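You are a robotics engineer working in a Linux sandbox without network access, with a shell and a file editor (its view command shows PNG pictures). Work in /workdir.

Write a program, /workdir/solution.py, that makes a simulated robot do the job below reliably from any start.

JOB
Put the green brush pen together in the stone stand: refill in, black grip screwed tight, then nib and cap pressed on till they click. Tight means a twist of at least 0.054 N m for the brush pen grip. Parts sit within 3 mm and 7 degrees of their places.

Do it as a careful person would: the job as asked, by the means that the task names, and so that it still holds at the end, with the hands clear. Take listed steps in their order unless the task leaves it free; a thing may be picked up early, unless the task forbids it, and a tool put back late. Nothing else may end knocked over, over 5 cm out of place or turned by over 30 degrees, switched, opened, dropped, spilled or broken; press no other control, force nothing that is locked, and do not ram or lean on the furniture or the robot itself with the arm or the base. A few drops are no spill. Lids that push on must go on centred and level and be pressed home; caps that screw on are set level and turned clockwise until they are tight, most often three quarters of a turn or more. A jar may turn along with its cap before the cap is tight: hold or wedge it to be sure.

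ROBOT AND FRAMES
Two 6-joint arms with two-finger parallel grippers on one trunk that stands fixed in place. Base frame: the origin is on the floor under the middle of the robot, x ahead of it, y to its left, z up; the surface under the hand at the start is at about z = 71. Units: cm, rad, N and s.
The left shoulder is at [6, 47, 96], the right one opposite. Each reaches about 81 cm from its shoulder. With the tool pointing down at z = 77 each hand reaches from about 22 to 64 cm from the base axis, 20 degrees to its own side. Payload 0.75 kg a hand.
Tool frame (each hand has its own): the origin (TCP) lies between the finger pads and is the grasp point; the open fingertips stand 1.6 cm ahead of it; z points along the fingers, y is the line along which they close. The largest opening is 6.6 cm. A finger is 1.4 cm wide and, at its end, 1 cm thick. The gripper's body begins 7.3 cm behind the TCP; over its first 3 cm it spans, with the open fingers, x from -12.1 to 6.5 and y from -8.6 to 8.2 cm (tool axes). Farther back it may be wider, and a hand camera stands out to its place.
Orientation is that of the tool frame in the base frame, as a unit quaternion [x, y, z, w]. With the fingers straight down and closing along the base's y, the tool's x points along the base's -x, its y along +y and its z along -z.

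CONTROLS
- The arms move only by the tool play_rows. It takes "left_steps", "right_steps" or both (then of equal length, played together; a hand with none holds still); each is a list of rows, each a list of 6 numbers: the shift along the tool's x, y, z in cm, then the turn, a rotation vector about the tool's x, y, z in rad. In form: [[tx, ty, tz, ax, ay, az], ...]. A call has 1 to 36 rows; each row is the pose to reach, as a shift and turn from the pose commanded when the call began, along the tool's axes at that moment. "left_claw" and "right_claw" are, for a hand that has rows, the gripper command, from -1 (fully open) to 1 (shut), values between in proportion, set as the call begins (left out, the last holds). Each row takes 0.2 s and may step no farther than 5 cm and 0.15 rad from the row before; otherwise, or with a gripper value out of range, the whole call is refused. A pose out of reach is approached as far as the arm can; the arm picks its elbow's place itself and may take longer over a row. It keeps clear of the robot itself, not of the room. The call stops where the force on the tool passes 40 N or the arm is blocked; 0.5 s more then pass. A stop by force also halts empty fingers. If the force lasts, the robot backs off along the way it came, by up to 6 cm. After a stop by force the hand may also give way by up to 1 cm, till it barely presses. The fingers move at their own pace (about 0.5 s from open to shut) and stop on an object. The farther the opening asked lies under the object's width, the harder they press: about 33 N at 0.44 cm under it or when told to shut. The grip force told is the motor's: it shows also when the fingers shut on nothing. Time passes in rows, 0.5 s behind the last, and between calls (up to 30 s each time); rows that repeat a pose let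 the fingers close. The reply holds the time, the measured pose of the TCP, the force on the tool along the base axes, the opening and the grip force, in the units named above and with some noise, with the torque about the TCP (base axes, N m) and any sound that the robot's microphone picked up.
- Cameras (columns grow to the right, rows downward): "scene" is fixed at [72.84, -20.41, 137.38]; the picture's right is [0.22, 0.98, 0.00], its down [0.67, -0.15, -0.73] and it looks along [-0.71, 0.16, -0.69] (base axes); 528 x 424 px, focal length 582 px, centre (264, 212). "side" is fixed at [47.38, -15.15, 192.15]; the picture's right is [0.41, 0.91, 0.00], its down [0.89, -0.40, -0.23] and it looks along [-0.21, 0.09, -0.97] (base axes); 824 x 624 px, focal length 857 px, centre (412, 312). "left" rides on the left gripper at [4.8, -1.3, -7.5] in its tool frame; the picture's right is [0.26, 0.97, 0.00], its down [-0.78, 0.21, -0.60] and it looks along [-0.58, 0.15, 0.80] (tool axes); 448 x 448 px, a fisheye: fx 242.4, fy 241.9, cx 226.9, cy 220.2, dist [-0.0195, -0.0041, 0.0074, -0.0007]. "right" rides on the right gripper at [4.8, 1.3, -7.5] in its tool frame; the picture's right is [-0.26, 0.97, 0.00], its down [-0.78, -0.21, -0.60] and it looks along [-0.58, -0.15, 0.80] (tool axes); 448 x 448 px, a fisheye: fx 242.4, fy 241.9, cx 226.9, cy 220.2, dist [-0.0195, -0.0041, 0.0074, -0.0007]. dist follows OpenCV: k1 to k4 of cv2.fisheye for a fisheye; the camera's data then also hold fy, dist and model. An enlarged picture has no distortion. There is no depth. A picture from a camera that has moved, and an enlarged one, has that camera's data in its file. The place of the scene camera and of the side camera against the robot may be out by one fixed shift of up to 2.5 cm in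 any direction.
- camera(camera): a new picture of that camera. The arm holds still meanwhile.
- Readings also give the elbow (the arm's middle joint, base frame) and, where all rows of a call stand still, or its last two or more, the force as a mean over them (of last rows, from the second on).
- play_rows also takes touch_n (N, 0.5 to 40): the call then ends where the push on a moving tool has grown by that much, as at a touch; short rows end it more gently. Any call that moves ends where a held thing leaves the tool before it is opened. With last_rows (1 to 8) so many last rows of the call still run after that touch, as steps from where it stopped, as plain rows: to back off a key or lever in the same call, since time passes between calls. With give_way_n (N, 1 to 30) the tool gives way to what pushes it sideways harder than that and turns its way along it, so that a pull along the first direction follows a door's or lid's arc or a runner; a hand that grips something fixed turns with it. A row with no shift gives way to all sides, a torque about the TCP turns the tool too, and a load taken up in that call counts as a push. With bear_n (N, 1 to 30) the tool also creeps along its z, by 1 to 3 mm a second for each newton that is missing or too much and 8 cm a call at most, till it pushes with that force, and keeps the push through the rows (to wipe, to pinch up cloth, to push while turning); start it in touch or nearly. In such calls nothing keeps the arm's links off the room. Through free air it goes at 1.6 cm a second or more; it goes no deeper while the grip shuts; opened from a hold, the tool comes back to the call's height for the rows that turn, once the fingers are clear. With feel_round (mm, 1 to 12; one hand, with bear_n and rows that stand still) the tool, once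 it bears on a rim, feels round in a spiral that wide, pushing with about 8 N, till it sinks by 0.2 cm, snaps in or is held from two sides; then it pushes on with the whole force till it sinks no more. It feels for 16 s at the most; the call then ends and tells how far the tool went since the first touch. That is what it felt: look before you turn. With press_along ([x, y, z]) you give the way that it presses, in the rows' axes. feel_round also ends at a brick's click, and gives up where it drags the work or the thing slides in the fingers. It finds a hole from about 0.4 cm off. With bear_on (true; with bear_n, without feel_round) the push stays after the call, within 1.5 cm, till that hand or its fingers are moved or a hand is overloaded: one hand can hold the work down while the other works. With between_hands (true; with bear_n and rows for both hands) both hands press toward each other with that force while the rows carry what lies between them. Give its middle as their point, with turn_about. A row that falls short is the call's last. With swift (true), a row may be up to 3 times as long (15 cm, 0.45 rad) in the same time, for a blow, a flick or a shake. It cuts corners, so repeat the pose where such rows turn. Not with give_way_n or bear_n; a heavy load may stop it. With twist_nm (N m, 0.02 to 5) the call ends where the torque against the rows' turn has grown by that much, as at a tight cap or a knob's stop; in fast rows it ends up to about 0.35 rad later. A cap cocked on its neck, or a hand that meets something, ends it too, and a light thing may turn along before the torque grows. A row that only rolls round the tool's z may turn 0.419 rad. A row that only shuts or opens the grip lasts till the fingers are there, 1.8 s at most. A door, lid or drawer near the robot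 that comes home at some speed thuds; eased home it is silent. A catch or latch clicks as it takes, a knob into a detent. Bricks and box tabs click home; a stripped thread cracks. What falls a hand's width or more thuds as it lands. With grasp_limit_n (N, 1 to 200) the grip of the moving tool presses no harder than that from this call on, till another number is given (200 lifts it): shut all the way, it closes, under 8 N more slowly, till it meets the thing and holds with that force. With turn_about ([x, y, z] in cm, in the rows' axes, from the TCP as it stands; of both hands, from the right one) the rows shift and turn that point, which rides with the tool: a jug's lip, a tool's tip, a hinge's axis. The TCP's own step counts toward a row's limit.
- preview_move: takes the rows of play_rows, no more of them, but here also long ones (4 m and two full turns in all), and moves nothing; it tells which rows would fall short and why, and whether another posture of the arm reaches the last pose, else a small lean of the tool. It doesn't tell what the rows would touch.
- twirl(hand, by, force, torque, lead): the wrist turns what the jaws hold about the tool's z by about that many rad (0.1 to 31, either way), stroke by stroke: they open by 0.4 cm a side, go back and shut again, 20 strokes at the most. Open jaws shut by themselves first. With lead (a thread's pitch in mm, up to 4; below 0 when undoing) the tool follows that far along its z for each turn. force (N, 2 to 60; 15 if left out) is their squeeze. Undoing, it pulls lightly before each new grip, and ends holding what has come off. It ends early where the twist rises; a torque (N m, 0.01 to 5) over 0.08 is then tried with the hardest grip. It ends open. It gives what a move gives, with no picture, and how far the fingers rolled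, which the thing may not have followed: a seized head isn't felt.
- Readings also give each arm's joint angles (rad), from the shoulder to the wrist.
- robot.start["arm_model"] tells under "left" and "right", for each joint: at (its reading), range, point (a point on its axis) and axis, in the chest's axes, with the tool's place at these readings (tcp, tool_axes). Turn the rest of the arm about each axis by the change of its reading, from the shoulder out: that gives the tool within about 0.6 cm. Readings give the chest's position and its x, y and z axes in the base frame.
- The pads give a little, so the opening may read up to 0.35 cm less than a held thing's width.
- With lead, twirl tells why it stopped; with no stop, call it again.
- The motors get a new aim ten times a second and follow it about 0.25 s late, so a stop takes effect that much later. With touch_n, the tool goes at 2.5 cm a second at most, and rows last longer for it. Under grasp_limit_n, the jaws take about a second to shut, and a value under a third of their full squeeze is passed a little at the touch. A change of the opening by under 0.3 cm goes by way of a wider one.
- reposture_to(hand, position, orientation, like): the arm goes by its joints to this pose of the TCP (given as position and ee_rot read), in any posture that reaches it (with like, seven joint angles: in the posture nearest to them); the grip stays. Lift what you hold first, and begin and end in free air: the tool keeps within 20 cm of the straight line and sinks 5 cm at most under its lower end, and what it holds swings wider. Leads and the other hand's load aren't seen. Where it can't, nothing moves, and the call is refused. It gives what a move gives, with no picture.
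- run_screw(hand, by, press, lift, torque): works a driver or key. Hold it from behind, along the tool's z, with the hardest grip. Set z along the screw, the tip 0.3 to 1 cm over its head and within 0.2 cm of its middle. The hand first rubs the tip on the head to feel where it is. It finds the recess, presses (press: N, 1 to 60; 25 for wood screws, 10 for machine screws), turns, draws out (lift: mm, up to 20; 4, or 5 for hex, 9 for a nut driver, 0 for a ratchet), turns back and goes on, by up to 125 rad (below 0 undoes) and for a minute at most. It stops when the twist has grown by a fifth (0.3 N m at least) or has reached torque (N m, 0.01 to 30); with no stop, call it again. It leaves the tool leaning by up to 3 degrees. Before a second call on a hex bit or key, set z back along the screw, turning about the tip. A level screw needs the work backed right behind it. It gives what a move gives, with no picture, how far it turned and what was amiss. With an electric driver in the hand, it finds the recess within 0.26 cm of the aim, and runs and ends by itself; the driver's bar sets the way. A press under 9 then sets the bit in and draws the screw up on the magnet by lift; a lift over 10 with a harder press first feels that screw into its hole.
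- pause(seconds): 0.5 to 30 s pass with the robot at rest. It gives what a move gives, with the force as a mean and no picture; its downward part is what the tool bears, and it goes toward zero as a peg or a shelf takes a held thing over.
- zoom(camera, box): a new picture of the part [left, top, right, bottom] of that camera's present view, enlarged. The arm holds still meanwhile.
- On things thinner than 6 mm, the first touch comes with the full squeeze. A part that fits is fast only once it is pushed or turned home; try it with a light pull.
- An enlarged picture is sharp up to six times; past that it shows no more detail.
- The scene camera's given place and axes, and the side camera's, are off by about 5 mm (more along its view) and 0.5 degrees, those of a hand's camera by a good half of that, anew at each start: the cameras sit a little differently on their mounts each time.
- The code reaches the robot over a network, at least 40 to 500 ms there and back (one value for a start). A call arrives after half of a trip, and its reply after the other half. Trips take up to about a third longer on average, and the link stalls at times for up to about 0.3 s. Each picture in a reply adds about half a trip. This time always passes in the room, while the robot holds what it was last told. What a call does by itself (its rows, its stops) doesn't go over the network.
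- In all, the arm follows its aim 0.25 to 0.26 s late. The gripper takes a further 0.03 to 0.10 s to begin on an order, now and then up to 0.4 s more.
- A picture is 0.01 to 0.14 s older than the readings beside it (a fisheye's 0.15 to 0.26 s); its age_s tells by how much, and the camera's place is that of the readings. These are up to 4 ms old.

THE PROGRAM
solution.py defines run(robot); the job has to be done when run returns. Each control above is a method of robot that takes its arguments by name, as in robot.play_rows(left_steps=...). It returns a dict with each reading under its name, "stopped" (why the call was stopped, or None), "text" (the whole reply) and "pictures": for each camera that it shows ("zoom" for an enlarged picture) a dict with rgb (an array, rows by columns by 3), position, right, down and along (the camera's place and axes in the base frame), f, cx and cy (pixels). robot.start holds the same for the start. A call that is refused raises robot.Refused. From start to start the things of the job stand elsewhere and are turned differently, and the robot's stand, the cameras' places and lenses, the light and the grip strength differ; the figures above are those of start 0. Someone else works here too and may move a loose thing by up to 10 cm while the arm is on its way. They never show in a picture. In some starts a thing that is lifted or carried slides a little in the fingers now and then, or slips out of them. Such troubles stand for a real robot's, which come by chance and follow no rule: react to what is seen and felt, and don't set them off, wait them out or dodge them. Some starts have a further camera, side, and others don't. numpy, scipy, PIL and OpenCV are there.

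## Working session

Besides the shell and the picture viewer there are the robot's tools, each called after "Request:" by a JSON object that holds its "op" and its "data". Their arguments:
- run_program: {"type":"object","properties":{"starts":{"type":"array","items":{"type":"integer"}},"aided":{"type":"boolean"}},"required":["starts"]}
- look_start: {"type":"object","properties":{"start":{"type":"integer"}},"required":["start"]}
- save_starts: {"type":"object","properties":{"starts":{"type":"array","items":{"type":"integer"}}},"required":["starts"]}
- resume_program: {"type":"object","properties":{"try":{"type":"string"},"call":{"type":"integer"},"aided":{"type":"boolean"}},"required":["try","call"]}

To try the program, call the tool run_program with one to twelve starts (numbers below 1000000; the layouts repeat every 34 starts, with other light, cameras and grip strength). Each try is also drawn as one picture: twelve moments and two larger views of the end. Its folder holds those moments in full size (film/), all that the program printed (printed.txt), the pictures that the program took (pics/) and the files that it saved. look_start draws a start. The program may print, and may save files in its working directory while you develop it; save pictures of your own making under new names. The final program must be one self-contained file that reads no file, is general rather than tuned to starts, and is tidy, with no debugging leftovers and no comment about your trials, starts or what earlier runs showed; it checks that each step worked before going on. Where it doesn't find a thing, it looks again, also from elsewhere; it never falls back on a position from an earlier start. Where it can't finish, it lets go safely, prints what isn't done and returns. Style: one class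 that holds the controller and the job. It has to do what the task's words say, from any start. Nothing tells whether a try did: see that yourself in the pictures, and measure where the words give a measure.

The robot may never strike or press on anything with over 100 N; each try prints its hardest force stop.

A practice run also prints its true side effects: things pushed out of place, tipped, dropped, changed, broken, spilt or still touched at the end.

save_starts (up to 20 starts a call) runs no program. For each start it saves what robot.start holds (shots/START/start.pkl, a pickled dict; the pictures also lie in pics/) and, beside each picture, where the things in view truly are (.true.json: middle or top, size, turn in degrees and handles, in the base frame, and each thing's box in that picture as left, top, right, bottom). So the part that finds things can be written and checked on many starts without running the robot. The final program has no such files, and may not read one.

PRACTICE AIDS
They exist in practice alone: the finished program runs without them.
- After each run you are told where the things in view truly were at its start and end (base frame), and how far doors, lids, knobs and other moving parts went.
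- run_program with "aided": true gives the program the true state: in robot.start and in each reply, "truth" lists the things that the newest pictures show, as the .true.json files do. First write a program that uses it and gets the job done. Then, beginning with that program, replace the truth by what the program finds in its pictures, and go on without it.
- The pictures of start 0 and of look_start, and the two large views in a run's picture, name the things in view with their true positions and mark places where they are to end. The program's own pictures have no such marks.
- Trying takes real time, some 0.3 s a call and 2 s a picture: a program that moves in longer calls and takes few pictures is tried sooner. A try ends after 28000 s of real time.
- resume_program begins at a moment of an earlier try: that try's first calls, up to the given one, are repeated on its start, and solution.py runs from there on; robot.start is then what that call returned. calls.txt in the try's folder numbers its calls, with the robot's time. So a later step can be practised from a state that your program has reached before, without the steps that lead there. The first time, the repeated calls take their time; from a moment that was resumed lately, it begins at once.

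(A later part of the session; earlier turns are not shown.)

```bash
cd /workdir && cat src/f_ctrl.py
```

```text
# ---------------------------------------------------------------- the robot at work

# How far a thing may be from its supposed place: shifts along, and tilts about, its own axes.
PLAY = (0.04, 0.04, 0.03, 0.012, 0.012)
LOOSE = (0.2, 0.2, 0.1, 0.05, 0.05)
ASTRAY = (0.5, 0.5, 0.3, 0.15, 0.15)
PINCHED = (0.15, 0.06, 0.15, 0.03, 0.08)
SLID = (0.25, 0.05, 0.6, 0.025, 0.2)
UNSEATED = (0.04, 0.04, 0.5, 0.03, 0.03)


class Setback(Exception):
    """A step did not work out."""


class PenAssembly:
    """The controller of both arms, and the job."""

    def __init__(self, robot):
        self.robot = robot
        self.rng = np.random.default_rng(0)
        self.arms = {name: make_arm(name, robot.start) for name in HANDS}
        self.things = {}            # for each thing: what it is on (a hand, a thing, None) and at which pose
        self.clicked = False        # whether the last click heard was one of going home
        self.note(robot.start)

    # ------------------------------------------------------------ readings and places

    def call(self, control, **arguments):
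        reply = getattr(self.robot, control)(**arguments)
        if "left_position" in reply:
            self.note(reply)
        for line in reply["text"].splitlines():
            if line.startswith("heard"):
                home = max(line.rfind("snap"), line.rfind("click"))
                self.clicked = home > line.rfind("pop") or (self.clicked and "pop" not in line)
        return reply

    def note(self, reply):
        self.reply = reply
        for name, arm in self.arms.items():
            arm.q = read_joints(arm, reply)
            arm.width = reply[name + "_gripper_width"]
            arm.twist = -np.dot(reply[name + "_wrist_torque"], read_pose(reply, name)[:3, 2])

    @staticmethod
    def tool(arm):
        """The best estimate of where the tool truly is."""
        return forward(arm, arm.q, arm.errors)[0]

    def other(self, arm):
        return self.arms[HANDS[1 - HANDS.index(arm.name)]]

    def held_by(self, arm):
        return next((name for name, thing in self.things.items() if thing.on == arm.name), None)

    def place_of(self, name, poses=None):
        """The pose of a tool or a thing in the room; `poses` stand in for the known ones."""
        poses = poses or {}
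        if name in self.arms:
            return poses[name] if name in poses else self.tool(self.arms[name])
        thing = self.things[name]
        at = poses.get(name, thing.at)
        return at if thing.on is None else self.place_of(thing.on, poses) @ at

    def put(self, name, on, T):
        """Notes that a part is at T and goes with `on`. In a hand it gets the fingers' y axis."""
        at = inverse(self.place_of(on)) @ T
        if on in self.arms:
            at[:3, :3] = frame(at[:3, 2], [0, 1, 0])
        self.things[name] = Record(on=on, at=at)

    def on_pen(self, height):
        return apply(self.place_of("barrel"), UP * height)

    def scene(self, poses=None, but=()):
        """All bodies and their poses."""
        poses = {**{name: self.tool(arm) for name, arm in self.arms.items() if name not in (poses or {})},
                 **(poses or {})}
        bodies = {name: (SHAPES[name], self.place_of(name, poses)) for name in self.things if name not in but}
        for name, arm in self.arms.items():
            bodies.update(hand_bodies(name, poses[name], arm.width))
        return bodies

    # ------------------------------------------------------------ motion

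    def play(self, arm, commands, width=None):
        """Plays a list of motor commands; tells whether all of them ran."""
        options = {} if width is None else {arm.name + "_claw": claw(width)}
        poses, last = [], arm.command
        for q in commands:
            T = forward(arm, q)[0]
            step = gap(T, last)
            pieces = int(max(np.linalg.norm(step[:3]) / 4.5, np.linalg.norm(step[3:]) / 0.14)) + 1
            poses += [nudge(last, step * (i + 1) / pieces) for i in range(pieces)]
            last = T
        for first in range(0, len(poses), 36):
            batch = poses[first:first + 36]
            rows = [[*map(float, T[:3, 3]), *map(float, turn_of(T))] for T in inverse(arm.command) @ batch]
            reply = self.call("play_rows", **{arm.name + "_steps": rows}, **options)
            arm.command = batch[-1]
            done = not reply["stopped"] and "short by" not in reply["text"]
            if not done:
                self.renew_command(arm)
            self.check_holds()
            if not done:
                return False
        return True

    def check_holds(self):
        for arm in self.arms.values():
            name = self.held_by(arm)
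            if name and arm.width < 0.4 * PARTS[name].width:
                del self.things[name]
                raise Setback(f"the {name} slipped out of the fingers")

    def renew_command(self, arm):
        """Gives the arm a known command that keeps it where it is."""
        T = forward(arm, arm.q + arm.leads.mean(0))[0]
        try:
            self.call("reposture_to", hand=arm.name, position=T[:3, 3].tolist(),
                      orientation=Rotation.from_matrix(T[:3, :3]).as_quat().tolist(),
                      like=[float(a) for a in self.reply[arm.name + "_joint angles"]])
            arm.command = T
        except self.robot.Refused:
            arm.command = forward(arm, arm.q)[0]

    def follow(self, arm, path, width=None, learn=True, load=0):
        """Takes the motors along a path of angles. Each command leads its joint by what friction
        holds back, and ends in the middle of that play so that nothing creeps."""
        middle, half = arm.leads.mean(0), (arm.leads[1] - arm.leads[0]) / 2
        speed = np.diff([arm.q, *path], axis=0)
        travel = np.abs(speed).sum(0)
        ways = np.clip(speed / 2e-4, -1, 1)
        commands = [q + middle + half * way + load for q, way in zip(path, ways)]
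        commands += [commands[-1]] * 4 + [path[-1] + middle + load]
        done = self.play(arm, commands, width)
        if done and learn:
            gain = np.where(np.abs(speed[-1]) < 0.02, LEARNING, 0.4 * LEARNING)
            for j in np.flatnonzero((np.abs(ways[-1]) == 1) & (travel > 1e-3)):
                side = int(ways[-1][j] > 0)
                lead = arm.leads[side, j] + gain[j] * np.clip(path[-1][j] - arm.q[j], -0.015, 0.015)
                arm.leads[side, j] = np.clip(lead, *(LEADS[side, j] + LEAD_RANGE[j] * np.array([-1, 1])))
        return done

    def path_to(self, arm, goals, pace=2.5, q=None):
        """Motor angles along straight lines through the goals, or None if they can't be followed."""
        q = arm.q if q is None else q
        last, path = forward(arm, q, arm.errors)[0], []
        for goal in goals:
            step = gap(goal, last)
            rows = int(max(np.linalg.norm(step[:3]), 22 * np.linalg.norm(step[3:])) / pace) + 1
            for i in range(rows):
                q = joints_for(arm, nudge(last, step * (i + 1) / rows), q, arm.errors)
                if q is None or np.any(q < arm.limits[:, 0] + 0.04) or np.any(q > arm.limits[:, 1] - 0.04):
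                    return None
                path.append(q)
            last = goal
        return path

    def go(self, arm, *goals, pace=0.8, **options):
        """Moves the tool in straight lines."""
        path = self.path_to(arm, goals, pace)
        if path is None:
            raise Setback(f"the {arm.name} hand can't reach where it has to go")
        if not self.follow(arm, path, **options) or np.linalg.norm(gap(goals[-1], self.tool(arm))[:3]) > 1.6:
            raise Setback(f"the {arm.name} hand was held up")

    def travel(self, arm, goal, width=None):
        """Takes the hand to a pose by a clear way: straight up, across, and straight down."""
        for attempt in range(3):
            path = self.route(arm, goal, arm.width if width is None else width)
            if path is None:
                self.make_way(arm, [goal, raised(goal, 10)], 8 + 4 * attempt)
            elif self.follow(arm, path, width):
                return
        raise Setback(f"the {arm.name} hand has no clear way")

    def make_way(self, arm, poses, margin=4):
        """Takes the other hand back if it is near these poses of the arm's hand."""
        other, poses = self.other(arm), [self.tool(arm), *poses]
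        if apart(self.tool(other), poses) < margin:
            goal = self.lookout(other, self.place_of("stand")[:3, 3], busy=poses, margin=margin)
            path = self.route(other, goal, other.width)
            if path is None or not self.follow(other, path):
                raise Setback(f"the {other.name} hand can't make way")

    def fine_path(self, arm, local, shift, pace):
        """Shifts the tool's point `local` by shoulder and wrist alone. The other joints stay stuck,
        which is far more exact, at the price of a slight turn of the tool."""
        start = apply(self.tool(arm), local)
        rows = int(np.linalg.norm(shift) / pace) + 1
        for joints in ([FOREARM, PITCH], [SHOULDER, FOREARM, PITCH]):
            q, path, axes = arm.q.copy(), [], slice(len(joints))
            for i in range(rows):
                for _ in range(3):
                    T, J = forward(arm, q, arm.errors)
                    J = J[:3] + np.cross(J[3:].T, T[:3, :3] @ local).T
                    miss = start + shift * (i + 1) / rows - apply(T, local)
                    q[joints] += np.clip(np.linalg.lstsq(J[axes, joints], miss[axes], 0.02)[0], -0.02, 0.02)
                path.append(q.copy())
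            if abs(miss[2]) < 0.08:
                break
        return path

    def settle(self, arm, goal, local, within=0.06, height=0.2, tries=5):
        """Brings the tool's point `local` to where it is in the pose `goal`, by the readings.
        Returns how far to the side it stays."""
        for attempt in range(tries + 1):
            T = self.tool(arm)
            miss = apply(goal, local) - apply(T, local)
            aside = np.linalg.norm(miss[:2])
            askew = np.linalg.norm(gap(goal, T)[3:]) > (1.3 + 0.6 * attempt) * DEG
            if attempt == tries or not askew and aside < within + 0.01 * attempt and abs(miss[2]) < height:
                return aside
            if askew or aside > 0.45 or abs(miss[2]) > 1.2:
                self.go(arm, goal)
            else:
                miss[2] *= abs(miss[2]) >= height / 2
                self.follow(arm, self.fine_path(arm, local, miss, 0.3))

    def load_for(self, arm, local, force):
        """The motor offsets with which the tool's point `local` pushes down with that force."""
        T, J = forward(arm, arm.q, arm.errors)
        J = J[:3] + np.cross(J[3:].T, T[:3, :3] @ local).T
        return -J[2] * force / 100 / STIFFNESS

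    def creep(self, arm, local, goal, force, till_click=False):
        """Takes the tool's point `local` straight up or down to `goal` in short steps, each of which
        mends the last one's error. Where it sticks it pushes harder, up to `force`."""
        push, stride = 0, 0.25
        way = np.sign(goal[2] - apply(self.tool(arm), local)[2])
        for _ in range(25):
            here = apply(self.tool(arm), local)
            shift = goal - here
            if way * shift[2] < 0.1 or push > force or till_click and self.clicked:
                break
            shift[2] = np.clip(shift[2], -stride, stride)
            if not self.follow(arm, self.fine_path(arm, local, shift, 0.15), learn=way > 0,
                               load=self.load_for(arm, local, -way * push)):
                break
            moved = apply(self.tool(arm), local) - here
            stride = min(stride * 2, 0.8) if np.linalg.norm(moved - shift) < 0.12 else 0.25
            push = push + 1.5 if moved[2] / shift[2] < 0.3 else 0 if moved[2] / shift[2] > 1 else push
        if push:
            self.follow(arm, [arm.q], learn=False)

    def set_width(self, arm, width, force=200):
        """Moves the fingers while the arm's command stands."""
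        self.call("play_rows", **{arm.name + "_steps": [[0.0] * 6] * 3, arm.name + "_claw": claw(width)},
                  grasp_limit_n=force)

    # ------------------------------------------------------------ seeing

    def eye(self, view):
        arm = self.arms[view.camera]
        return self.tool(arm) @ arm.mount

    def shoot(self, arm, at=None, span=6.0):
        """A picture of the hand's camera; with `at`, enlarged to about `span` cm round that point."""
        if at is None:
            return make_view(self.call("camera", camera=arm.name)["pictures"][arm.name], arm.name)
        whole = arm.first_view
        seen = apply(inverse(self.eye(whole)), at)
        half = np.clip(whole.focal[0] * span / 2 / np.linalg.norm(seen), 36, 130)
        middle = np.clip(project(whole, seen), half + 1, np.array(whole.rgb.shape[1::-1]) - half - 1)
        reply = self.call("zoom", camera=arm.name, box=[*map(float, middle - half), *map(float, middle + half)])
        return make_view(reply["pictures"]["zoom"], arm.name)

    def grounds(self, views, but):
        scene = self.scene(but=[but])
        return [backdrop(view, self.eye(view), scene, self.arms[view.camera].table) for view in views]

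    def calibrate_mount(self, arm, view):
        """Finds how the camera truly sits on the hand from the fingers in its picture."""
        bodies = hand_bodies(arm.name, np.eye(4), arm.width)

        def arrange(x):
            return {arm.name: nudge(arm.mount, x)}, bodies

        results = [fit([view], arrange, [0.3, 0.3, 0.4] + [0.25 * DEG] * 3, [(arm.name, 1), (arm.name, -1)],
                       start=[0, 0, z, 0, 0, 0], reaches=(14, 10, 6, 4, 2.5, 2)) for z in (0, -0.6, 0.6)]
        best = max(results, key=lambda result: share(result)[0])
        if share(best)[0] > 0.6:
            arm.mount = nudge(arm.mount, best.x)
        return share(best)[0] > 0.6

    def pose_doubt(self, arm):
        """The tool pose's slopes against the arm's errors, and the covariance of those errors."""
        T = self.tool(arm)
        moved = gap(forward(arm, arm.q)[0], arm.seen_at)
        way = min(np.linalg.norm(moved[:3]) + 15 * np.linalg.norm(moved[3:]), 30)
        drift = np.r_[np.zeros(12), [0.02 + 0.003 * way] * 3, [0.001 + 0.00012 * way] * 3]
        slopes = np.array([gap(forward(arm, arm.q, arm.errors + 1e-5 * row)[0], T) / 1e-5
                           for row in np.eye(18)]).T
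        return slopes, arm.cov + np.diag(drift ** 2)

    def measure(self, views, guesses=({},), **loose):
        """Fits the hands that took these views, and the things in `loose` within their spreads,
        beginning from each of the guesses {thing: pose}. A fit that matches is taken over."""
        arms = [arm for name, arm in self.arms.items() if any(view.camera == name for view in views)]
        tools = {name: self.tool(arm) for name, arm in self.arms.items()}
        doubts = [self.pose_doubt(arm) for arm in arms]
< truncated lines 306-403 >
...ap(self.spot_stand, views) if T is not None]
        if found:
            mean = np.mean(found, 0)
            self.things["stand"].at = pose([*mean[:2, 3], TABLE_Z + STAND_HEIGHT], frame(UP, mean[:3, 1]))
            for arm in self.arms.values():
                arm.cov[12:, 12:] += np.diag([0.3, 0.3, 0.3, 0.005, 0.005, 0.01]) ** 2
        return bool(found)

    def resting_places(self, name, middle, reach):
        """Feet and axes of the ways in which a part may stand or lie near `middle`."""
        stand, length = self.place_of("stand"), SHAPES[name].cones[-1][2]
        offsets = np.arange(-reach, reach, 0.5)
        spots = np.array(list(product(middle[0] + offsets, middle[1] + offsets, [stand[2, 3] - 0.1])))
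        spots[distance_to([(SHAPES["stand"], stand)], spots) > 0, 2] -= STAND_HEIGHT - 0.1
        ways = level(np.arange(0, 2 * np.pi, 1.5 / length))
        lying = spots[:, None] + UP * PARTS[name].width / 2 - ways * length / 2
        return (np.vstack([spots, lying.reshape(-1, 3)]),
                np.vstack([np.tile(UP, (len(spots), 1)), np.tile(ways, (len(spots), 1))]))

    def confirm(self, name, T):
        """Looks closely whether a part rests near T, and notes its place if so."""
        body = SHAPES[name]
        half = body.cones[-1][2] / 2
        self.things.pop(name, None)
        views = [self.shoot(arm, apply(T, UP * half), 14) for arm in self.arms.values()]
        grounds, trials = self.grounds(views, name), []
        for way in [T] if T[2, 2] > 0.7 else [T, T @ pose(UP * 2 * half, turn([np.pi, 0, 0]))]:
            way, score = hunt(grounds, body, way, half, ASTRAY, self.rng)
            self.put(name, "stand", way)
            trials.append((self.inspect(name, views, LOOSE) if score > 0.15 else 0, self.things.pop(name)))
        seen, thing = max(trials, key=lambda trial: trial[0])
        if seen:
            self.things[name] = thing
        return bool(seen)

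    def search(self, name, views, middle, reach):
        """Looks for a part anywhere near `middle`, and then closely at the likeliest places."""
        body, grounds = SHAPES[name], self.grounds(views, name)
        places = best_places(grounds, body, *self.resting_places(name, middle, reach), 8)
        places.append(self.place_of("stand") @ pose(PARTS[name].hole))
        found = sorted((hunt(grounds, body, T, body.cones[-1][2] / 2, ASTRAY, self.rng) for T in places),
                       key=lambda place: -place[1])
        return any(score > 0.15 and self.confirm(name, T) for T, score in found[:3])

    # ------------------------------------------------------------ planning

    def bearing(self, arm, point):
        """The heading from the arm's shoulder to a point."""
        way = np.asarray(point) - arm.points[SHOULDER] - arm.errors[12:15]
        return np.arctan2(way[1], way[0])

    def posture(self, arm, T, elbow=0.5):
        """The motor angles for a tool pose if the arm can work there, else None."""
        seed = arm.zero.copy()
        seed[1:] = 0.4, 1.4, 0, 1.0, 0
        home = forward(arm, seed)[0]
        seed[WAIST] += (self.bearing(arm, T[:3, 3]) - self.bearing(arm, home[:3, 3])) * arm.axes[WAIST][2]
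        home = forward(arm, seed)[0]
        rest = home[:3, :3].T @ align(T[:3, 2], home[:3, 2]) @ T[:3, :3]
        seed[ROLL] += np.arctan2(rest[1, 0], rest[0, 0]) * np.sign(forward(arm, seed)[1][3:, ROLL] @ home[:3, 2])
        q = joints_for(arm, T, seed, arm.errors)
        if q is None:
            return None
        q[ROLL] = (q[ROLL] + np.pi) % (2 * np.pi) - np.pi
        inside = np.all(q > arm.limits[:, 0] + 0.15) and np.all(q < arm.limits[:, 1] - 0.15)
        return q if inside and q[ELBOW] > elbow and q[PITCH] > 0.3 and self.board_room(arm, q) > 2.5 else None

    @staticmethod
    def board_room(arm, q):
        hand = hand_bodies(arm.name, forward(arm, q)[0], FULL_WIDTH).values()
        return distance_to([(BOARD, np.eye(4))], skin(hand)).min()

    def room(self, arm, T, width, but=()):
        """How freely the hand at T, with what it holds, stands among the things.
        Fingertips may come closer to the stand and the table than the rest."""
        hand = list(hand_bodies(arm.name, T, width).values())
        stand = (SHAPES["stand"], self.place_of("stand"))

        def above(points):
            return np.minimum(distance_to([stand], points), points[:, 2] - stand[1][2, 3] + STAND_HEIGHT)

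        rooms = [above(skin(hand[:2])).min() + 0.8, above(skin(hand[2:])).min()]
        balls = {name: beads(SHAPES[name], self.place_of(name, {arm.name: T}))
                 for name in self.things if name != "stand" and name not in but}
        load = balls.pop(self.held_by(arm), None)
        for points, radii in balls.values():
            rooms.append(np.min(distance_to(hand, points) - radii))
            if load:
                rooms.append(np.min(np.linalg.norm(points[:, None] - load[0], axis=2) - radii[:, None] - load[1]))
        if load:
            rooms.append(np.min(above(load[0]) - load[1]))
        return min(rooms)

    def route(self, arm, goal, width):
        """Motor angles of the lowest clear way to a pose, or None."""
        other, name = self.tool(self.other(arm)), self.held_by(arm)

        def room(T):
            rooms = [self.room(arm, T, width), apart(T, [other]) - 1]
            if name:
                points, radii = beads(SHAPES[name], T @ self.things[name].at)
                rooms.append(np.min(distance_to(hand_bodies("", other, FULL_WIDTH).values(), points) - radii))
            return min(rooms)

        def clear(path, least):
            return path is not None and all(
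                room(forward(arm, q, arm.errors)[0]) > least and self.board_room(arm, q) > 1 for q in path)

        here = self.tool(arm)
        leave, enter = min(room(here), 1.2) - 0.4, np.clip(room(goal), 0.4, 1.2) - 0.4
        ups, downs = {0: [arm.q]}, {}
        for height in (0, 2.5, 5, 8, 12, 16):
            up = self.path_to(arm, [raised(here, height)], 1.5)
            if height and clear(up, leave):
                ups[height] = up
            over = self.posture(arm, raised(goal, height), elbow=0.35)
            down = None if over is None else self.path_to(arm, [goal], 1.5, over)
            if clear(down, enter):
                downs[height] = [over, *down] if height else [over]
        for rise, drop in sorted(product(ups, downs), key=sum):
            a, b = ups[rise][-1], downs[drop][0]
            step = gap(forward(arm, b)[0], forward(arm, a)[0])
            rows = int(max(np.linalg.norm(step[:3]) / 2.5, np.abs(b - a).max() / 0.11)) + 1
            across = list(np.linspace(a, b, rows + 1))
            if clear(across, 1.5):
                return ups[rise][int(not rise):] + across[1:] + downs[drop][1:]
        return None

    def lookout(self, arm, point, swing=0.0, low=0.0, busy=(), margin=4):
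        """A pose, clear of the other hand's poses `busy`, from which the camera overlooks `point`."""
        for back, lean in product((18, 15, 21, 11, 25, 29, 33, 37), (22, 10, 34)):
            heading = self.bearing(arm, point) + swing
            T = pose(point - back * level(heading), tool_axes(heading, lean * DEG))
            T[2, 3] = TABLE_Z + STAND_HEIGHT + 18 - low
            if self.posture(arm, T) is not None and apart(T, busy or [self.tool(self.other(arm))]) > margin:
                return T
        raise Setback(f"the {arm.name} hand has no place to look from")

    def watch_pose(self, arm, point, busy):
        """A pose from which the arm's camera sees `point` from the side, clear of the other
        hand's poses `busy`."""
        across, options = busy[0][:3, 1], []
        for swing, lean, back, high in product(np.arange(-45, 46, 15) * DEG, np.array([35, 25, 15]) * DEG,
                                               (12, 15, 18, 22), (0, 3, 6)):
            heading = self.bearing(arm, point) + swing
            T = raised(pose(point - back * level(heading), tool_axes(heading, lean)), high)
            options.append((back + high - 12 * abs(level(heading) @ across) - 5 * lean + 2 * abs(swing), T))
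        for _, T in sorted(options, key=lambda option: option[0]):
            if self.posture(arm, T) is not None and self.room(arm, T, FULL_WIDTH) > 2.5 and apart(T, busy) > 4:
                return T
        raise Setback("there is no place to watch from")

    def best_over_pen(self, arm, name, grasp):
        """The cost and the pose of the best way to hold a part on the pen with this grasp."""
        part = PARTS[name]
        seat = pose(self.on_pen(part.seat))
        facing = np.arctan2(*-(inverse(grasp)[:3, :3] @ [0.1, 0, -1])[1::-1])
        options = []
        for swing in np.arange(-60, 61, 15) * DEG:
            T = seat @ pose(rotation=turn(UP * (self.bearing(arm, seat[:3, 3]) + swing - facing))) @ inverse(grasp)
            low, high = (self.posture(arm, raised(T, height), elbow) for height, elbow in
                         ((part.mouth - part.seat, 0.75), (part.top - part.seat + 2.5, 0.55)))
            if low is not None and high is not None and self.posture(arm, T) is not None:
                options.append((strain(low) + 0.3 * strain(high), T))
        for cost, T in sorted(options, key=lambda option: option[0]):
            if self.room(arm, T, part.width + 1.3, but=["barrel", *self.mounted(), name]) > 0.6:
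                return cost, T
        return np.inf, None

    def spare_places(self, name):
        """Costs and poses of places on the table beside the stand where a part would lie with its
        top toward a shoulder, so that a hand can take it up at a good slant."""
        stand, part, places = self.place_of("stand"), PARTS[name], []
        for spot, swing, taker in product(((9, 0), (9, 7), (9, -7), (8, 13), (8, -13), (0, 17), (0, -17)),
                                          np.arange(-45, 46, 15) * DEG, self.arms.values()):
            point = apply(stand, [*spot, part.width / 2 - STAND_HEIGHT])
            heading = self.bearing(taker, point) + swing
            P = pose(point + level(heading) * part.pinch, frame(-level(heading), np.cross(UP, level(heading))))
            points, radii = beads(SHAPES[name], P)
            away = distance_to([(SHAPES["stand"], stand)], points) - radii
            takes = [pinch_pose(point, tool_axes(heading + off * DEG, 33 * DEG)) for off in (0, -10, 10)]
            q = self.posture(taker, takes[0], elbow=0.7)
            if q is not None and away.min() > 1.8 and all(
                    self.room(taker, T, part.width + 1.3, but=[name]) > 0.8 for T in takes):
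                places.append((abs(swing) + strain(q) + 0.2 * away.max(), P))
        return sorted(places, key=lambda place: place[0])

    def best_laid_down(self, arm, name, grasp, places):
        """The cost and the pose of the best way to set a part down at one of these places."""
        for (cost, P), flip in product(places, (0, np.pi)):
            T = P @ pose(rotation=turn(UP * flip)) @ inverse(grasp)
            if (T[2, 2] < -0.5 and all(self.posture(arm, raised(T, height)) is not None for height in (0, 8))
                    and self.room(arm, T, PARTS[name].width + 1.3, but=[name]) > 0.6):
                return cost, T
        return np.inf, None

    def pinches(self, arm, name):
        """Tool poses that pinch a part where it is, grouped by their slant against the part."""
        P = self.place_of(name)
        point, axis = apply(P, UP * PARTS[name].pinch), P[:3, 2]
        if axis[2] > 0.7:
            for slant in np.arange(0, 51, 10) * DEG:
                headings = self.bearing(arm, point) + np.arange(-75, 76, 15) * DEG
                yield slant, [pinch_pose(point, align(UP, axis) @ tool_axes(h, slant)) for h in headings]
        else:
            for slant, flip in product(np.array([40, 48, 54, 60, 75, 90, 105, 120, 135]) * DEG, (0, np.pi)):
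                axes = frame(axis, np.cross(UP, axis)) @ tool_axes(0, slant) @ turn(UP * flip)
                yield slant, [pinch_pose(point, turn(axis * tip * DEG) @ axes) for tip in (0, 8, -8)]

    def plan_pick(self, name):
        """The arm, and its pose against the part, that serve best to pick it up and bring it on."""
        width, plans = PARTS[name].width + 1.3, []
        for arm in self.arms.values():
            for slant, poses in self.pinches(arm, name):
                picks = []
                for T in poses:
                    q = self.posture(arm, T, elbow=0.6)
                    if q is not None and self.posture(arm, raised(T, 5)) is not None:
                        room = min(self.room(arm, raised(T, height), width, but=[name]) for height in (0, 3))
                        if room > 0.4:
                            picks.append((0.6 * strain(q) + 3 * max(1.5 - room, 0), T))
                if picks:
                    cost, T = min(picks, key=lambda pick: pick[0])
                    grasp = inverse(T) @ self.place_of(name)
                    grasp[:3, :3] = frame(grasp[:3, 2], [0, 1, 0])
                    plans.append(Record(cost=cost + 2 * abs(slant - 0.4) + self.rng.uniform(0, 0.3),
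                                        arm=arm, T=T, grasp=grasp, slant=slant))
        costs = [plan.cost + self.best_over_pen(plan.arm, name, plan.grasp)[0] if plan.slant < 61 * DEG else np.inf
                 for plan in plans]
        if not np.isfinite(costs).any():
            places = self.spare_places(name)
            costs = [plan.cost + self.best_laid_down(plan.arm, name, plan.grasp, places)[0] for plan in plans]
        if not np.isfinite(costs).any():
            raise Setback(f"no hand can take the {name} where it is")
        plan = plans[np.argmin(costs)]
        return plan.arm, inverse(self.place_of(name)) @ plan.T

    def plan_strokes(self):
        """The arm, its lean, and the first and last heading of the strokes that screw the grip on."""
        point, plans = self.on_pen(PARTS["grip"].seat + 1.3), []
        for arm, lean in product(self.arms.values(), np.array([0, 18, 24, 30, 36]) * DEG):
            middle = self.bearing(arm, point)
            for half in np.array([150] if lean == 0 else [60, 50, 40, 30]) * DEG:
                poses = [pinch_pose(point, tool_axes(middle + half * k, lean)) for k in (-1, 0, 1)]
                joints = [self.posture(arm, T, elbow=0.8) for T in poses]
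                if all(q is not None for q in joints) and all(
                        self.room(arm, T, 3.4, but=["barrel", *self.mounted()]) > 1 for T in poses):
                    cost = 4 / half + lean + 0.5 * max(map(strain, joints if lean else joints[1:2]))
                    plans.append((cost, arm, lean, middle + half, middle - half))
        if not plans:
            raise Setback("no hand can turn the grip")
        return min(plans, key=lambda plan: plan[0])[1:]

    def mounted(self):
        return [name for name, thing in self.things.items() if thing.on == "barrel"]
```

```bash
cd /workdir && cat src/a_geom.py src/b_model.py src/e_arm.py src/h_run.py; ls runs/017_start90817 | head; wc runs/017_start90817/calls.txt; head -c 1500 runs/017_start90817/calls.txt
```

```text
"""Puts a brush pen together in its stone stand: refill, grip, nib and cap.

The arms' readings are degrees and millimetres off, so everything fine is measured
by fitting models of the stand, the parts and the fingers to the edges in the
pictures of the two hand cameras. Lengths are in cm, angles in rad, poses are 4 x 4.
"""
from itertools import product
from types import SimpleNamespace as Record

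import cv2
import numpy as np
from scipy.spatial import ConvexHull
from scipy.spatial.transform import Rotation

UP = np.array([0.0, 0.0, 1.0])
DEG = np.pi / 180


# ---------------------------------------------------------------- poses

def unit(v):
    v = np.asarray(v, float)
    return v / (np.linalg.norm(v, axis=-1, keepdims=True) + 1e-12)


def turn(vector):
    """Rotation matrix of a rotation vector."""
    return cv2.Rodrigues(np.asarray(vector, float))[0]


def turn_of(matrix):
    return Rotation.from_matrix(matrix[:3, :3]).as_rotvec()


def pose(position=(0, 0, 0), rotation=None):
    T = np.eye(4)
    T[:3, 3] = position
    if rotation is not None:
        T[:3, :3] = rotation
    return T


def inverse(T):
    return pose(-T[:3, :3].T @ T[:3, 3], T[:3, :3].T)


def apply(T, points):
    return np.asarray(points, float) @ T[:3, :3].T + T[:3, 3]


def nudge(T, step):
    """T shifted by step[:3] and turned about its own origin by step[3:], in the outer axes."""
    return pose(T[:3, 3] + step[:3], turn(step[3:]) @ T[:3, :3])


def raised(T, by):
    return pose(T[:3, 3] + UP * by, T[:3, :3])


def gap(A, B):
    """The step that nudges B onto A."""
    return np.r_[A[:3, 3] - B[:3, 3], turn_of(A[:3, :3] @ B[:3, :3].T)]


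def align(a, b):
    """The least rotation that takes direction a to direction b."""
    a, b = unit(a), unit(b)
    axis = np.cross(a, b)
    if np.linalg.norm(axis) < 1e-9 and a @ b < 0:
        axis = np.cross(a, [0.36, 0.48, 0.8])
    return turn(unit(axis) * np.arccos(np.clip(a @ b, -1, 1)))


def frame(z, y):
    """The rotation with this z axis whose y axis lies nearest to `y`."""
    x = unit(np.cross(y, z))
    return np.array([x, np.cross(unit(z), x), unit(z)]).T


def level(heading):
    """The level direction, or directions, at a heading."""
    return np.stack([np.cos(heading), np.sin(heading), 0 * heading], -1)


# ---------------------------------------------------------------- shapes

TABLE, STONE, GREEN, BRASS, BLACK, WHITE, METAL = range(7)
COLOURS = [(150, 152, 155), (125, 112, 98), (28, 75, 45), (135, 100, 35), (26, 25, 25),
           (165, 160, 155), (32, 32, 33)]
TIP_X, TIP_Z = 0.36, 1.44            # middle of the fingertips' edge in the tool frame
FULL_WIDTH = 6.6
TABLE_Z, STAND_HEIGHT = 71.0, 4.6


def shape(cones=(), rims=(), blocks=(), lines=(), sparse=1.0):
    """A body of cones (z0, r0, z1, r1, material) and convex blocks (corners, material), with
    the rims (z, r) and straight lines that show as edges."""
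    skin = {tuple(np.add(a, b) / 2) for corners, _ in blocks for a in corners for b in corners}
    return Record(cones=list(cones), rims=list(rims), lines=list(lines), sparse=sparse, skin=np.array(list(skin)),
                  blocks=[(np.unique(ConvexHull(c).equations.round(6), axis=0), m) for c, m in blocks])


def box(xs, ys, zs):
    return [(x, y, z) for x in xs for y in ys for z in zs]


def prism(corners, z0, z1):
    """Corners and edges of an upright prism; the lower ring's edges come first."""
    low, high = ([(x, y, z) for x, y in corners] for z in (z0, z1))
    rings = [(ring[i - 1], ring[i]) for ring in (low, high) for i in range(len(corners))]
    return low + high, rings + list(zip(low, high))


def stand_shape():
    """The stand, with its origin on top at the barrel's hole and the groove on its -x side."""
    corners, lines = prism([(-7.6, -12), (3.6, -12), (3.6, 12), (-7.6, 12)], -STAND_HEIGHT, 0)
    groove = [(-5 + end * 1.03 * np.cos(a), end * (8.85 + 1.03 * np.sin(a)), 0)
              for end in (1, -1) for a in np.linspace(0, np.pi, 7)]
    lines = lines[4:] + [(groove[i - 1], groove[i]) for i in range(len(groove))]
    return shape(blocks=[(corners, STONE)], lines=lines, sparse=1.5)


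def barrel_shape():
    corners, lines = prism([(0.9 * np.cos(a), 0.9 * np.sin(a)) for a in np.arange(6) * np.pi / 3], 0, 8.22)
    return shape([(8.22, 0.68, 9.16, 0.68, BRASS)], [(8.22, 0.68), (9.16, 0.68)], [(corners, GREEN)], lines[6:])


def finger_shape(side):
    """A finger, from the plane of its tip's inner edge."""
    tip = [(x, side * y, TIP_Z) for x, y in ((-0.13, -0.02), (0.85, -0.02), (0.85, 0.13), (-0.13, 0.13))]
    waist = [(x, side * y, -3.5) for x, y in ((-1.93, 0.48), (1.81, 0.48), (1.81, 2.35), (-1.93, 2.35))]
    root = box((-3.2, 2.6), (side * 0.7, side * 3.1), (-7.3, -5.0))
    lines = [(tip[i - 1], tip[i]) for i in range(4)]
    lines += [(a, 0.3 * np.array(a) + 0.7 * np.array(b)) for a, b in zip(tip, waist)]
    return shape(blocks=[(tip + waist, METAL), (waist + root, METAL)], lines=lines)


SHAPES = {
    "stand": stand_shape(),
    "barrel": barrel_shape(),
    "refill": shape([(0, 0.505, 10, 0.505, WHITE), (10, 0.4, 10.03, 0.4, BLACK)], [(0, 0.505), (10.03, 0.4)]),
    "grip": shape([(0, 0.885, 2.4, 0.885, BLACK), (2.4, 0.69, 3.78, 0.69, BLACK),
                   (3.78, 0.69, 4.5, 0.53, BLACK)], [(0, 0.885), (2.4, 0.885), (4.5, 0.53)]),
    "nib": shape([(0, 0.29, 1.5, 0.29, WHITE), (1.5, 0.49, 2.55, 0.49, BRASS),
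                  (2.55, 0.49, 2.75, 0.39, BRASS), (2.75, 0.28, 3.15, 0.325, BLACK),
                  (3.15, 0.325, 3.75, 0.23, BLACK), (3.75, 0.23, 4.5, 0.02, BLACK)],
                 [(0, 0.26), (1.5, 0.49), (2.55, 0.49), (2.75, 0.28)]),
    "cap": shape([(0, 0.935, 0.2, 0.935, GREEN), (0.2, 0.94, 0.52, 0.94, BRASS), (0.52, 0.935, 5.58, 0.935, GREEN)],
                 [(0, 0.935), (0.2, 0.94), (0.52, 0.94), (5.58, 0.9)]),
}
FINGERS = {side: finger_shape(side) for side in (1, -1)}
PALM = shape(blocks=[(corners, METAL) for corners in (
    box((-3.7, 1.9), (-8.5, 8.5), (-11, -7.3)), box((1.9, 6.5), (-2.3, 2.3), (-10.2, -7.3)),
    box((-12.2, -3.7), (-2.6, 2.6), (-14.7, -9)), box((-4.2, 3), (-3.2, 3.2), (-23, -10)))])
BOARD = shape(blocks=[(box((-20, 18.5), (-60, 60), (79, 85)), METAL)])      # the arms stand on it
POST = shape([(0, 0.85, 5.4, 0.85, GREEN), (5.4, 0.68, 6.35, 0.68, BRASS)])  # what shows of the barrel
BARREL_HOLE = pose([0, 0, -2.8])
PITCH_OF_THREAD = 0.15

# For each part, in the order of the job: where its foot stands in the stand, how far above the
# foot it is pinched and how thick it is there; and, as heights on the barrel, the top of the pen
# before the part goes on, the mouth that it has to find, and where its foot ends up.
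PARTS = {
    "refill": Record(hole=(0, 9.6, -2.4), pinch=8.3, width=1.0, top=9.16, mouth=9.16, seat=0.3),
    "grip": Record(hole=(0, -5, -0.7), pinch=1.2, width=1.77, top=10.33, mouth=10.33, seat=8.22),
    "nib": Record(hole=(0, 5, -1.5), pinch=2.1, width=0.98, top=12.72, mouth=12.72, seat=11.22),
    "cap": Record(hole=(0, -9.6, -1.0), pinch=2.2, width=1.87, top=15.72, mouth=12.72, seat=10.62),
}
# ---------------------------------------------------------------- arms

HANDS = ("left", "right")
JOINTS = [0, 1, 3, 4, 5, 6]
WAIST, SHOULDER, ELBOW, FOREARM, PITCH, ROLL = range(6)
STIFFNESS = np.array([100, 140, 177, 30, 60, 10.0])                        # N m / rad
# How far a joint's command must lead it before friction lets it go back or forward.
LEADS = np.array([[-3.5, -38, -12, -3.5, -6.5, -6], [3.5, -2, 4, 3.5, 2, 6]]) * 1e-3
LEAD_RANGE = np.array([4, 22, 9, 5, 6, 4]) * 1e-3
LEARNING = np.array([0.4, 0.8, 0.3, 0.3, 0.3, 0.2])
# Prior errors of an arm: joint zeros, shift and turn at the tool, shift and turn in the room.
ARM_ERRORS = np.r_[np.array([2, 2, 2, 3.5, 3, 2]) * DEG, [0.08] * 3, [0.3 * DEG] * 3,
                   [1.5] * 3, np.array([0.4, 0.4, 3]) * DEG]


def make_arm(name, start):
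    model = start["arm_model"][name]
    chest = pose(start["chest position"], Rotation.from_matrix(np.array(start["chest axes"]).T).as_matrix())
    rest = pose(model["tcp"], Rotation.from_matrix(np.array(model["tool_axes"]).T).as_matrix())
    read = read_pose(start, name)
    view = make_view(start["pictures"][name], name)
    return Record(name=name, zero=np.array(model["at"])[JOINTS], limits=np.array(model["range"])[JOINTS],
                  axes=unit(np.array(model["axis"])[JOINTS]) @ chest[:3, :3].T,
                  points=apply(chest, np.array(model["point"])[JOINTS]), rest=chest @ rest,
                  command=read, leads=LEADS.copy(), errors=np.zeros(18), cov=np.diag(ARM_ERRORS ** 2),
                  mount=inverse(read) @ view.given, first_view=view, table=table_tone(view), seen_at=read)


def read_pose(reply, name):
    return pose(reply[name + "_position"], Rotation.from_quat(reply[name + "_ee_rot"]).as_matrix())


def forward(arm, q, errors=None):
    """The tool's pose and Jacobian at motor angles q: as read, or with `errors` as it truly is."""
    T = np.eye(4)
    axes, points = [], []
    for axis, point, by in zip(arm.axes, arm.points, q - arm.zero + (0 if errors is None else errors[:6])):
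        axes.append(T[:3, :3] @ axis)
        points.append(apply(T, point))
        R = turn(axis * by)
        T = T @ pose(point - R @ point, R)
    T = T @ arm.rest
    jacobian = np.vstack([np.cross(axes, T[:3, 3] - np.array(points)).T, np.array(axes).T])
    if errors is not None:
        T = nudge(T @ nudge(np.eye(4), errors[6:12]), errors[12:])
    return T, jacobian


def joints_for(arm, T, q, errors=None):
    """The motor angles near q that give the pose T, or None where there are none."""
    scale = np.array([1, 1, 1, 20, 20, 20.0])
    for _ in range(40):
        here, jacobian = forward(arm, q, errors)
        miss, J = gap(T, here) * scale, jacobian * scale[:, None]
        if np.abs(miss).max() < 1e-3:
            return q
        step = np.linalg.solve(J.T @ J + 0.02 * np.eye(6), J.T @ miss)
        q = q + step / max(1, np.abs(step).max() / 0.4)
    return None


def read_joints(arm, reply):
    """The motor angles that agree best with both the angles and the tool pose of a reply."""
    q = np.array(reply[arm.name + "_joint angles"])[JOINTS]
    T, jacobian = forward(arm, q)
    trust = 0.0008 / np.array([0.012] * 3 + [0.001] * 3)
    J = jacobian * trust[:, None]
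    return q + np.linalg.solve(J.T @ J + np.eye(6), J.T @ (gap(read_pose(reply, arm.name), T) * trust))


def strain(q):
    """How badly a posture suits fine work: a stretched elbow and a straight wrist are erratic."""
    return (12 * max(1.2 - q[ELBOW], 0) + 6 * max(0.7 - q[PITCH], 0) + abs(q[FOREARM])
            + max(abs(q[ROLL]) - 1.6, 0))


def tool_axes(heading, lean):
    """Fingers down, leaning by `lean` so that they and the camera point along `heading`."""
    return turn(UP * heading) @ turn([0, np.pi - lean, 0])


def pinch_pose(point, axes, across=TIP_X):
    """The tool pose that has the fingertips' edge at `point`."""
    return pose(point - axes @ [across, 0, TIP_Z], axes)


def claw(width):
    return float(np.clip(1 - 2 * width / FULL_WIDTH, -1, 1))


def hand_bodies(name, T, width):
    bodies = {(name, side): (FINGERS[side], T @ pose([0, side * width / 2, 0])) for side in FINGERS}
    bodies[name, 0] = (PALM, T)
    return bodies


def distance_to(bodies, points):
    """A lower bound of each point's distance from the blocks of these bodies."""
    return np.min([(apply(inverse(T), points) @ planes[:, :3].T + planes[:, 3]).max(-1)
                   for body, T in bodies for planes, _ in body.blocks], 0)


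def beads(body, T):
    """Points along a part's axis, with its radius at each."""
    rows = [(0, 0, z, r) for z0, r0, z1, r1, _ in body.cones
            for z, r in np.linspace((z0, r0), (z1, r1), int((z1 - z0) / 0.5) + 2)]
    if body.blocks:
        rows += [(0, 0, z, 0.9) for z in np.arange(0, 8.3, 0.5)]
    rows = np.array(rows)
    return apply(T, rows[:, :3]), rows[:, 3]


def skin(bodies):
    """Points on and in the blocks of these bodies."""
    return np.vstack([apply(T, body.skin) for body, T in bodies])


def apart(T, poses):
    """The least room between an open hand at T and a hand at any of these poses."""
    one = list(hand_bodies("", T, FULL_WIDTH).values())
    two = [body for other in poses for body in hand_bodies("", other, FULL_WIDTH).values()]
    return min(distance_to(one, skin(two)).min(), distance_to(two, skin(one)).min())


def run(robot):
    PenAssembly(robot).work()
calls.txt
film
film.png
pics
printed.txt
solution.py
 350 1400 7173 runs/017_start90817/calls.txt
1 1.4 s reposture_to
2 2.4 s reposture_to
3 2.6 s camera
4 3.1 s camera
5 15.8 s play_rows
6 16.0 s camera
7 21.2 s play_rows
8 21.4 s camera
9 26.5 s play_rows
10 26.7 s camera
11 31.9 s play_rows
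12 32.2 s camera
13 37.3 s play_rows
14 41.5 s play_rows
15 41.8 s camera
16 42.2 s camera
17 44.0 s zoom
18 44.4 s zoom
19 58.9 s play_rows
20 64.1 s play_rows
21 64.3 s camera
22 67.9 s play_rows
23 70.3 s play_rows
24 70.6 s camera
25 73.9 s play_rows
26 75.4 s play_rows
27 77.6 s play_rows
28 79.8 s play_rows
29 82.0 s play_rows
30 84.5 s play_rows
31 87.5 s play_rows
32 89.8 s play_rows
33 92.4 s play_rows
34 94.6 s play_rows
35 96.8 s play_rows
36 99.4 s play_rows
37 104.0 s play_rows
38 110.9 s play_rows
39 111.1 s camera
40 111.8 s zoom
41 112.2 s zoom
42 116.6 s play_rows
43 118.6 s play_rows
44 120.5 s play_rows
45 122.5 s play_rows
46 124.5 s play_rows
47 124.8 s zoom
48 125.2 s zoom
49 129.7 s play_rows
50 131.7 s play_rows
51 133.7 s play_rows
52 136.0 s play_rows
53 138.6 s play_rows
54 140.9 s play_rows
55 143.1 s play_rows
56 145.5 s play_rows
57 148.1 s play_rows
58 150.3 s play_rows
59 152.7 s play_rows
60 154.8 s play_rows
61 156.8 s play_rows
62 158.8 s play_rows
63 163.7 s play_rows
64 165.2 s play_rows
65 167.6 s play_rows
66 167.9 s zoom
67 168.3 s zoom
68 175.5 s play_rows
69 180.2 s play_rows
70 180.4 s camera
71 180.8 s camera
72 182.0 s zoom
73 182.4 s zoom
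74 194.4 s play_rows
75 199.2 s play_rows
76 199.4 s camera
77 203.6 s play_rows
78 203.8 s camera
```

```bash
cd /workdir && sed -n 300,408p src/f_ctrl.py; cat xd.py; cat mkx.sh fin.sh
```

```text
    def measure(self, views, guesses=({},), **loose):
        """Fits the hands that took these views, and the things in `loose` within their spreads,
        beginning from each of the guesses {thing: pose}. A fit that matches is taken over."""
        arms = [arm for name, arm in self.arms.items() if any(view.camera == name for view in views)]
        tools = {name: self.tool(arm) for name, arm in self.arms.items()}
        doubts = [self.pose_doubt(arm) for arm in arms]
        roots = [np.linalg.cholesky(H @ P @ H.T) for H, P in doubts]
        spread = [1.0] * 6 * len(arms)
        for name, five in loose.items():
            spread += [*five, 0.05 if name == "barrel" else 1e-4]
        pivots = {name: pose(UP * (PARTS[name].pinch if name in PARTS else 0)) for name in loose}
        priors = {name: (self.things[name].at if name in PARTS else BARREL_HOLE) @ pivots[name] for name in loose}

        def poses(x):
            steps = iter(x.reshape(-1, 6))
            moved = {arm.name: nudge(tools[arm.name], root @ next(steps)) for arm, root in zip(arms, roots)}
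            for name in loose:
                moved[name] = priors[name] @ nudge(np.eye(4), next(steps)) @ inverse(pivots[name])
            return {**tools, **moved}

        def arrange(x):
            moved = poses(x)
            return {arm.name: moved[arm.name] @ arm.mount for arm in arms}, self.scene(moved)

        def start_of(name, guess):
            at = guess.get(name, self.things[name].at)
            return gap(inverse(priors[name]) @ at @ pivots[name], np.eye(4)) * [1, 1, 1, 1, 1, name == "barrel"]

        starts = []
        for arm, root in zip(arms, roots):
            step = np.zeros(6)
            if np.linalg.norm(root[:3]) + 20 * np.linalg.norm(root[3:]) > 0.6:
                view = min((view for view in views if view.camera == arm.name), key=lambda view: view.focal[0])
                step = shake_fit(view, self.eye(view), self.scene(), list(self.things),
                                 tools[arm.name][:3, 3], root @ root.T, self.rng)
            starts.append(np.linalg.solve(root, step))
        result = max((fit(views, arrange, spread, list(self.things),
                          np.concatenate(starts + [start_of(name, guess) for name in loose]))
                      for guess in guesses), key=lambda trial: share(trial)[0])
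        result.good = all(share(result, arm.name)[0] > 0.45 and share(result, arm.name)[1] > 30 for arm in arms)
        if result.good:
            moved = poses(result.x)
            for k, (arm, root, (H, P)) in enumerate(zip(arms, roots, doubts)):
                mine = slice(6 * k, 6 * k + 6)
                gain = P @ H.T @ np.linalg.inv(root.T)
                arm.errors = arm.errors + gain @ result.x[mine]
                arm.errors[12:] += gap(moved[arm.name], self.tool(arm))
                arm.cov = P - gain @ (np.eye(6) - result.cov[mine, mine]) @ gain.T
                arm.seen_at = forward(arm, arm.q)[0]
            for name in loose:
                self.things[name].at = moved[name]
        return result

    def inspect(self, name, views, spread, **loose):
        """Finds a part near its supposed place in these views. Gives the share of its edges
        that are seen, or 0 if it isn't there."""
        thing = self.things[name]
        before = thing.at
        if self.measure(views, **{name: np.minimum(spread, PINCHED)}, **loose).good:
            fitted, thing.at = thing.at, before
            supposed = self.place_of(name)
            T, _ = hunt(self.grounds(views, name), SHAPES[name], supposed, PARTS[name].pinch, spread, self.rng)
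            guesses = [{name: fitted}, {name: before @ inverse(supposed) @ T}]
            result = self.measure(views, guesses, **{name: spread}, **loose)
            part, count = share(result, body=name)
            if result.good and part > 0.48 and count > 10:
                return part
        thing.at = before
        return 0

    def spot_stand(self, view):
        """Where the stand is by this view alone, or None. The green barrel gives it away."""
        arm, eye = self.arms[view.camera], self.eye(view)
        hands = {key: body for key, body in self.scene().items() if key not in self.things}
        feet = np.array(list(product(np.arange(18, 70, 0.5), np.arange(-40, 40, 0.5), [TABLE_Z + STAND_HEIGHT])))
        posts = best_places([backdrop(view, eye, hands, arm.table)], POST, feet, np.tile(UP, (len(feet), 1)), 3)
        trials = []
        for post, heading in product(posts, np.arange(0, 360, 10) * DEG):
            T = post @ pose(rotation=turn(UP * heading))
            edges = visible_edges(view, eye, self.scene({"stand": T}), list(self.things), step=7)
            if len(edges.owner) > 20:
                trials.append((contrast(view, edges, edges.pixels, edges.normals, 4), T))
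        spread = np.array([0.8, 0.8, 1.5, 3 * DEG, 3 * DEG, 5 * DEG])
        best, found = 0.7, None
        for _, T in sorted(trials, key=lambda trial: -trial[0])[:4]:
            scene, about = self.scene({"stand": T}), pose(T[:3, 3])

            def moved(x):
                return nudge(about, x) @ inverse(about) @ eye

            def arrange(x):
                shift = moved(x) @ inverse(eye)
                return {arm.name: moved(x)}, {**scene, **{key: (body, shift @ at) for key, (body, at) in hands.items()}}

            start = shake_fit(view, eye, scene, list(self.things), T[:3, 3], np.diag(spread ** 2), self.rng)
            result = fit([view], arrange, spread, list(self.things), start)
            part, count = share(result, body="stand")
            if part > best and count > 50 and share(result, body="barrel")[0] > 0.5:
                best, found = part, eye @ inverse(moved(result.x)) @ T
        return found

    def find_stand(self, views):
        """Sets the stand's place from these views; tells whether any shows it."""
        found = [T for T in map(self.spot_stand, views) if T is not None]
        if found:
            mean = np.mean(found, 0)
            self.things["stand"].at = pose([*mean[:2, 3], TABLE_Z + STAND_HEIGHT], frame(UP, mean[:3, 1]))
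            for arm in self.arms.values():
                arm.cov[12:, 12:] += np.diag([0.3, 0.3, 0.3, 0.005, 0.005, 0.01]) ** 2
def run(robot):
    out=sys.stdout
    Dbg(robot).all(True)
    sys.stdout.close(); sys.stdout=out
    L=open('dbg.txt').read().split('\n'); print(sum('Setback' in l for l in L),'setbacks;',L[-2][:150])
cd /workdir; sh mk.sh; cat eng.py devx.py $1 > solution.py
cd /workdir; sh mk.sh; cat eng.py src/h_run.py > solution.py; awk 'length>120{print FILENAME": "FNR": "length}' solution.py; python -m pyflakes solution.py 2>/dev/null; python -c "import ast;ast.parse(open('/workdir/solution.py').read())"; wc solution.py
```

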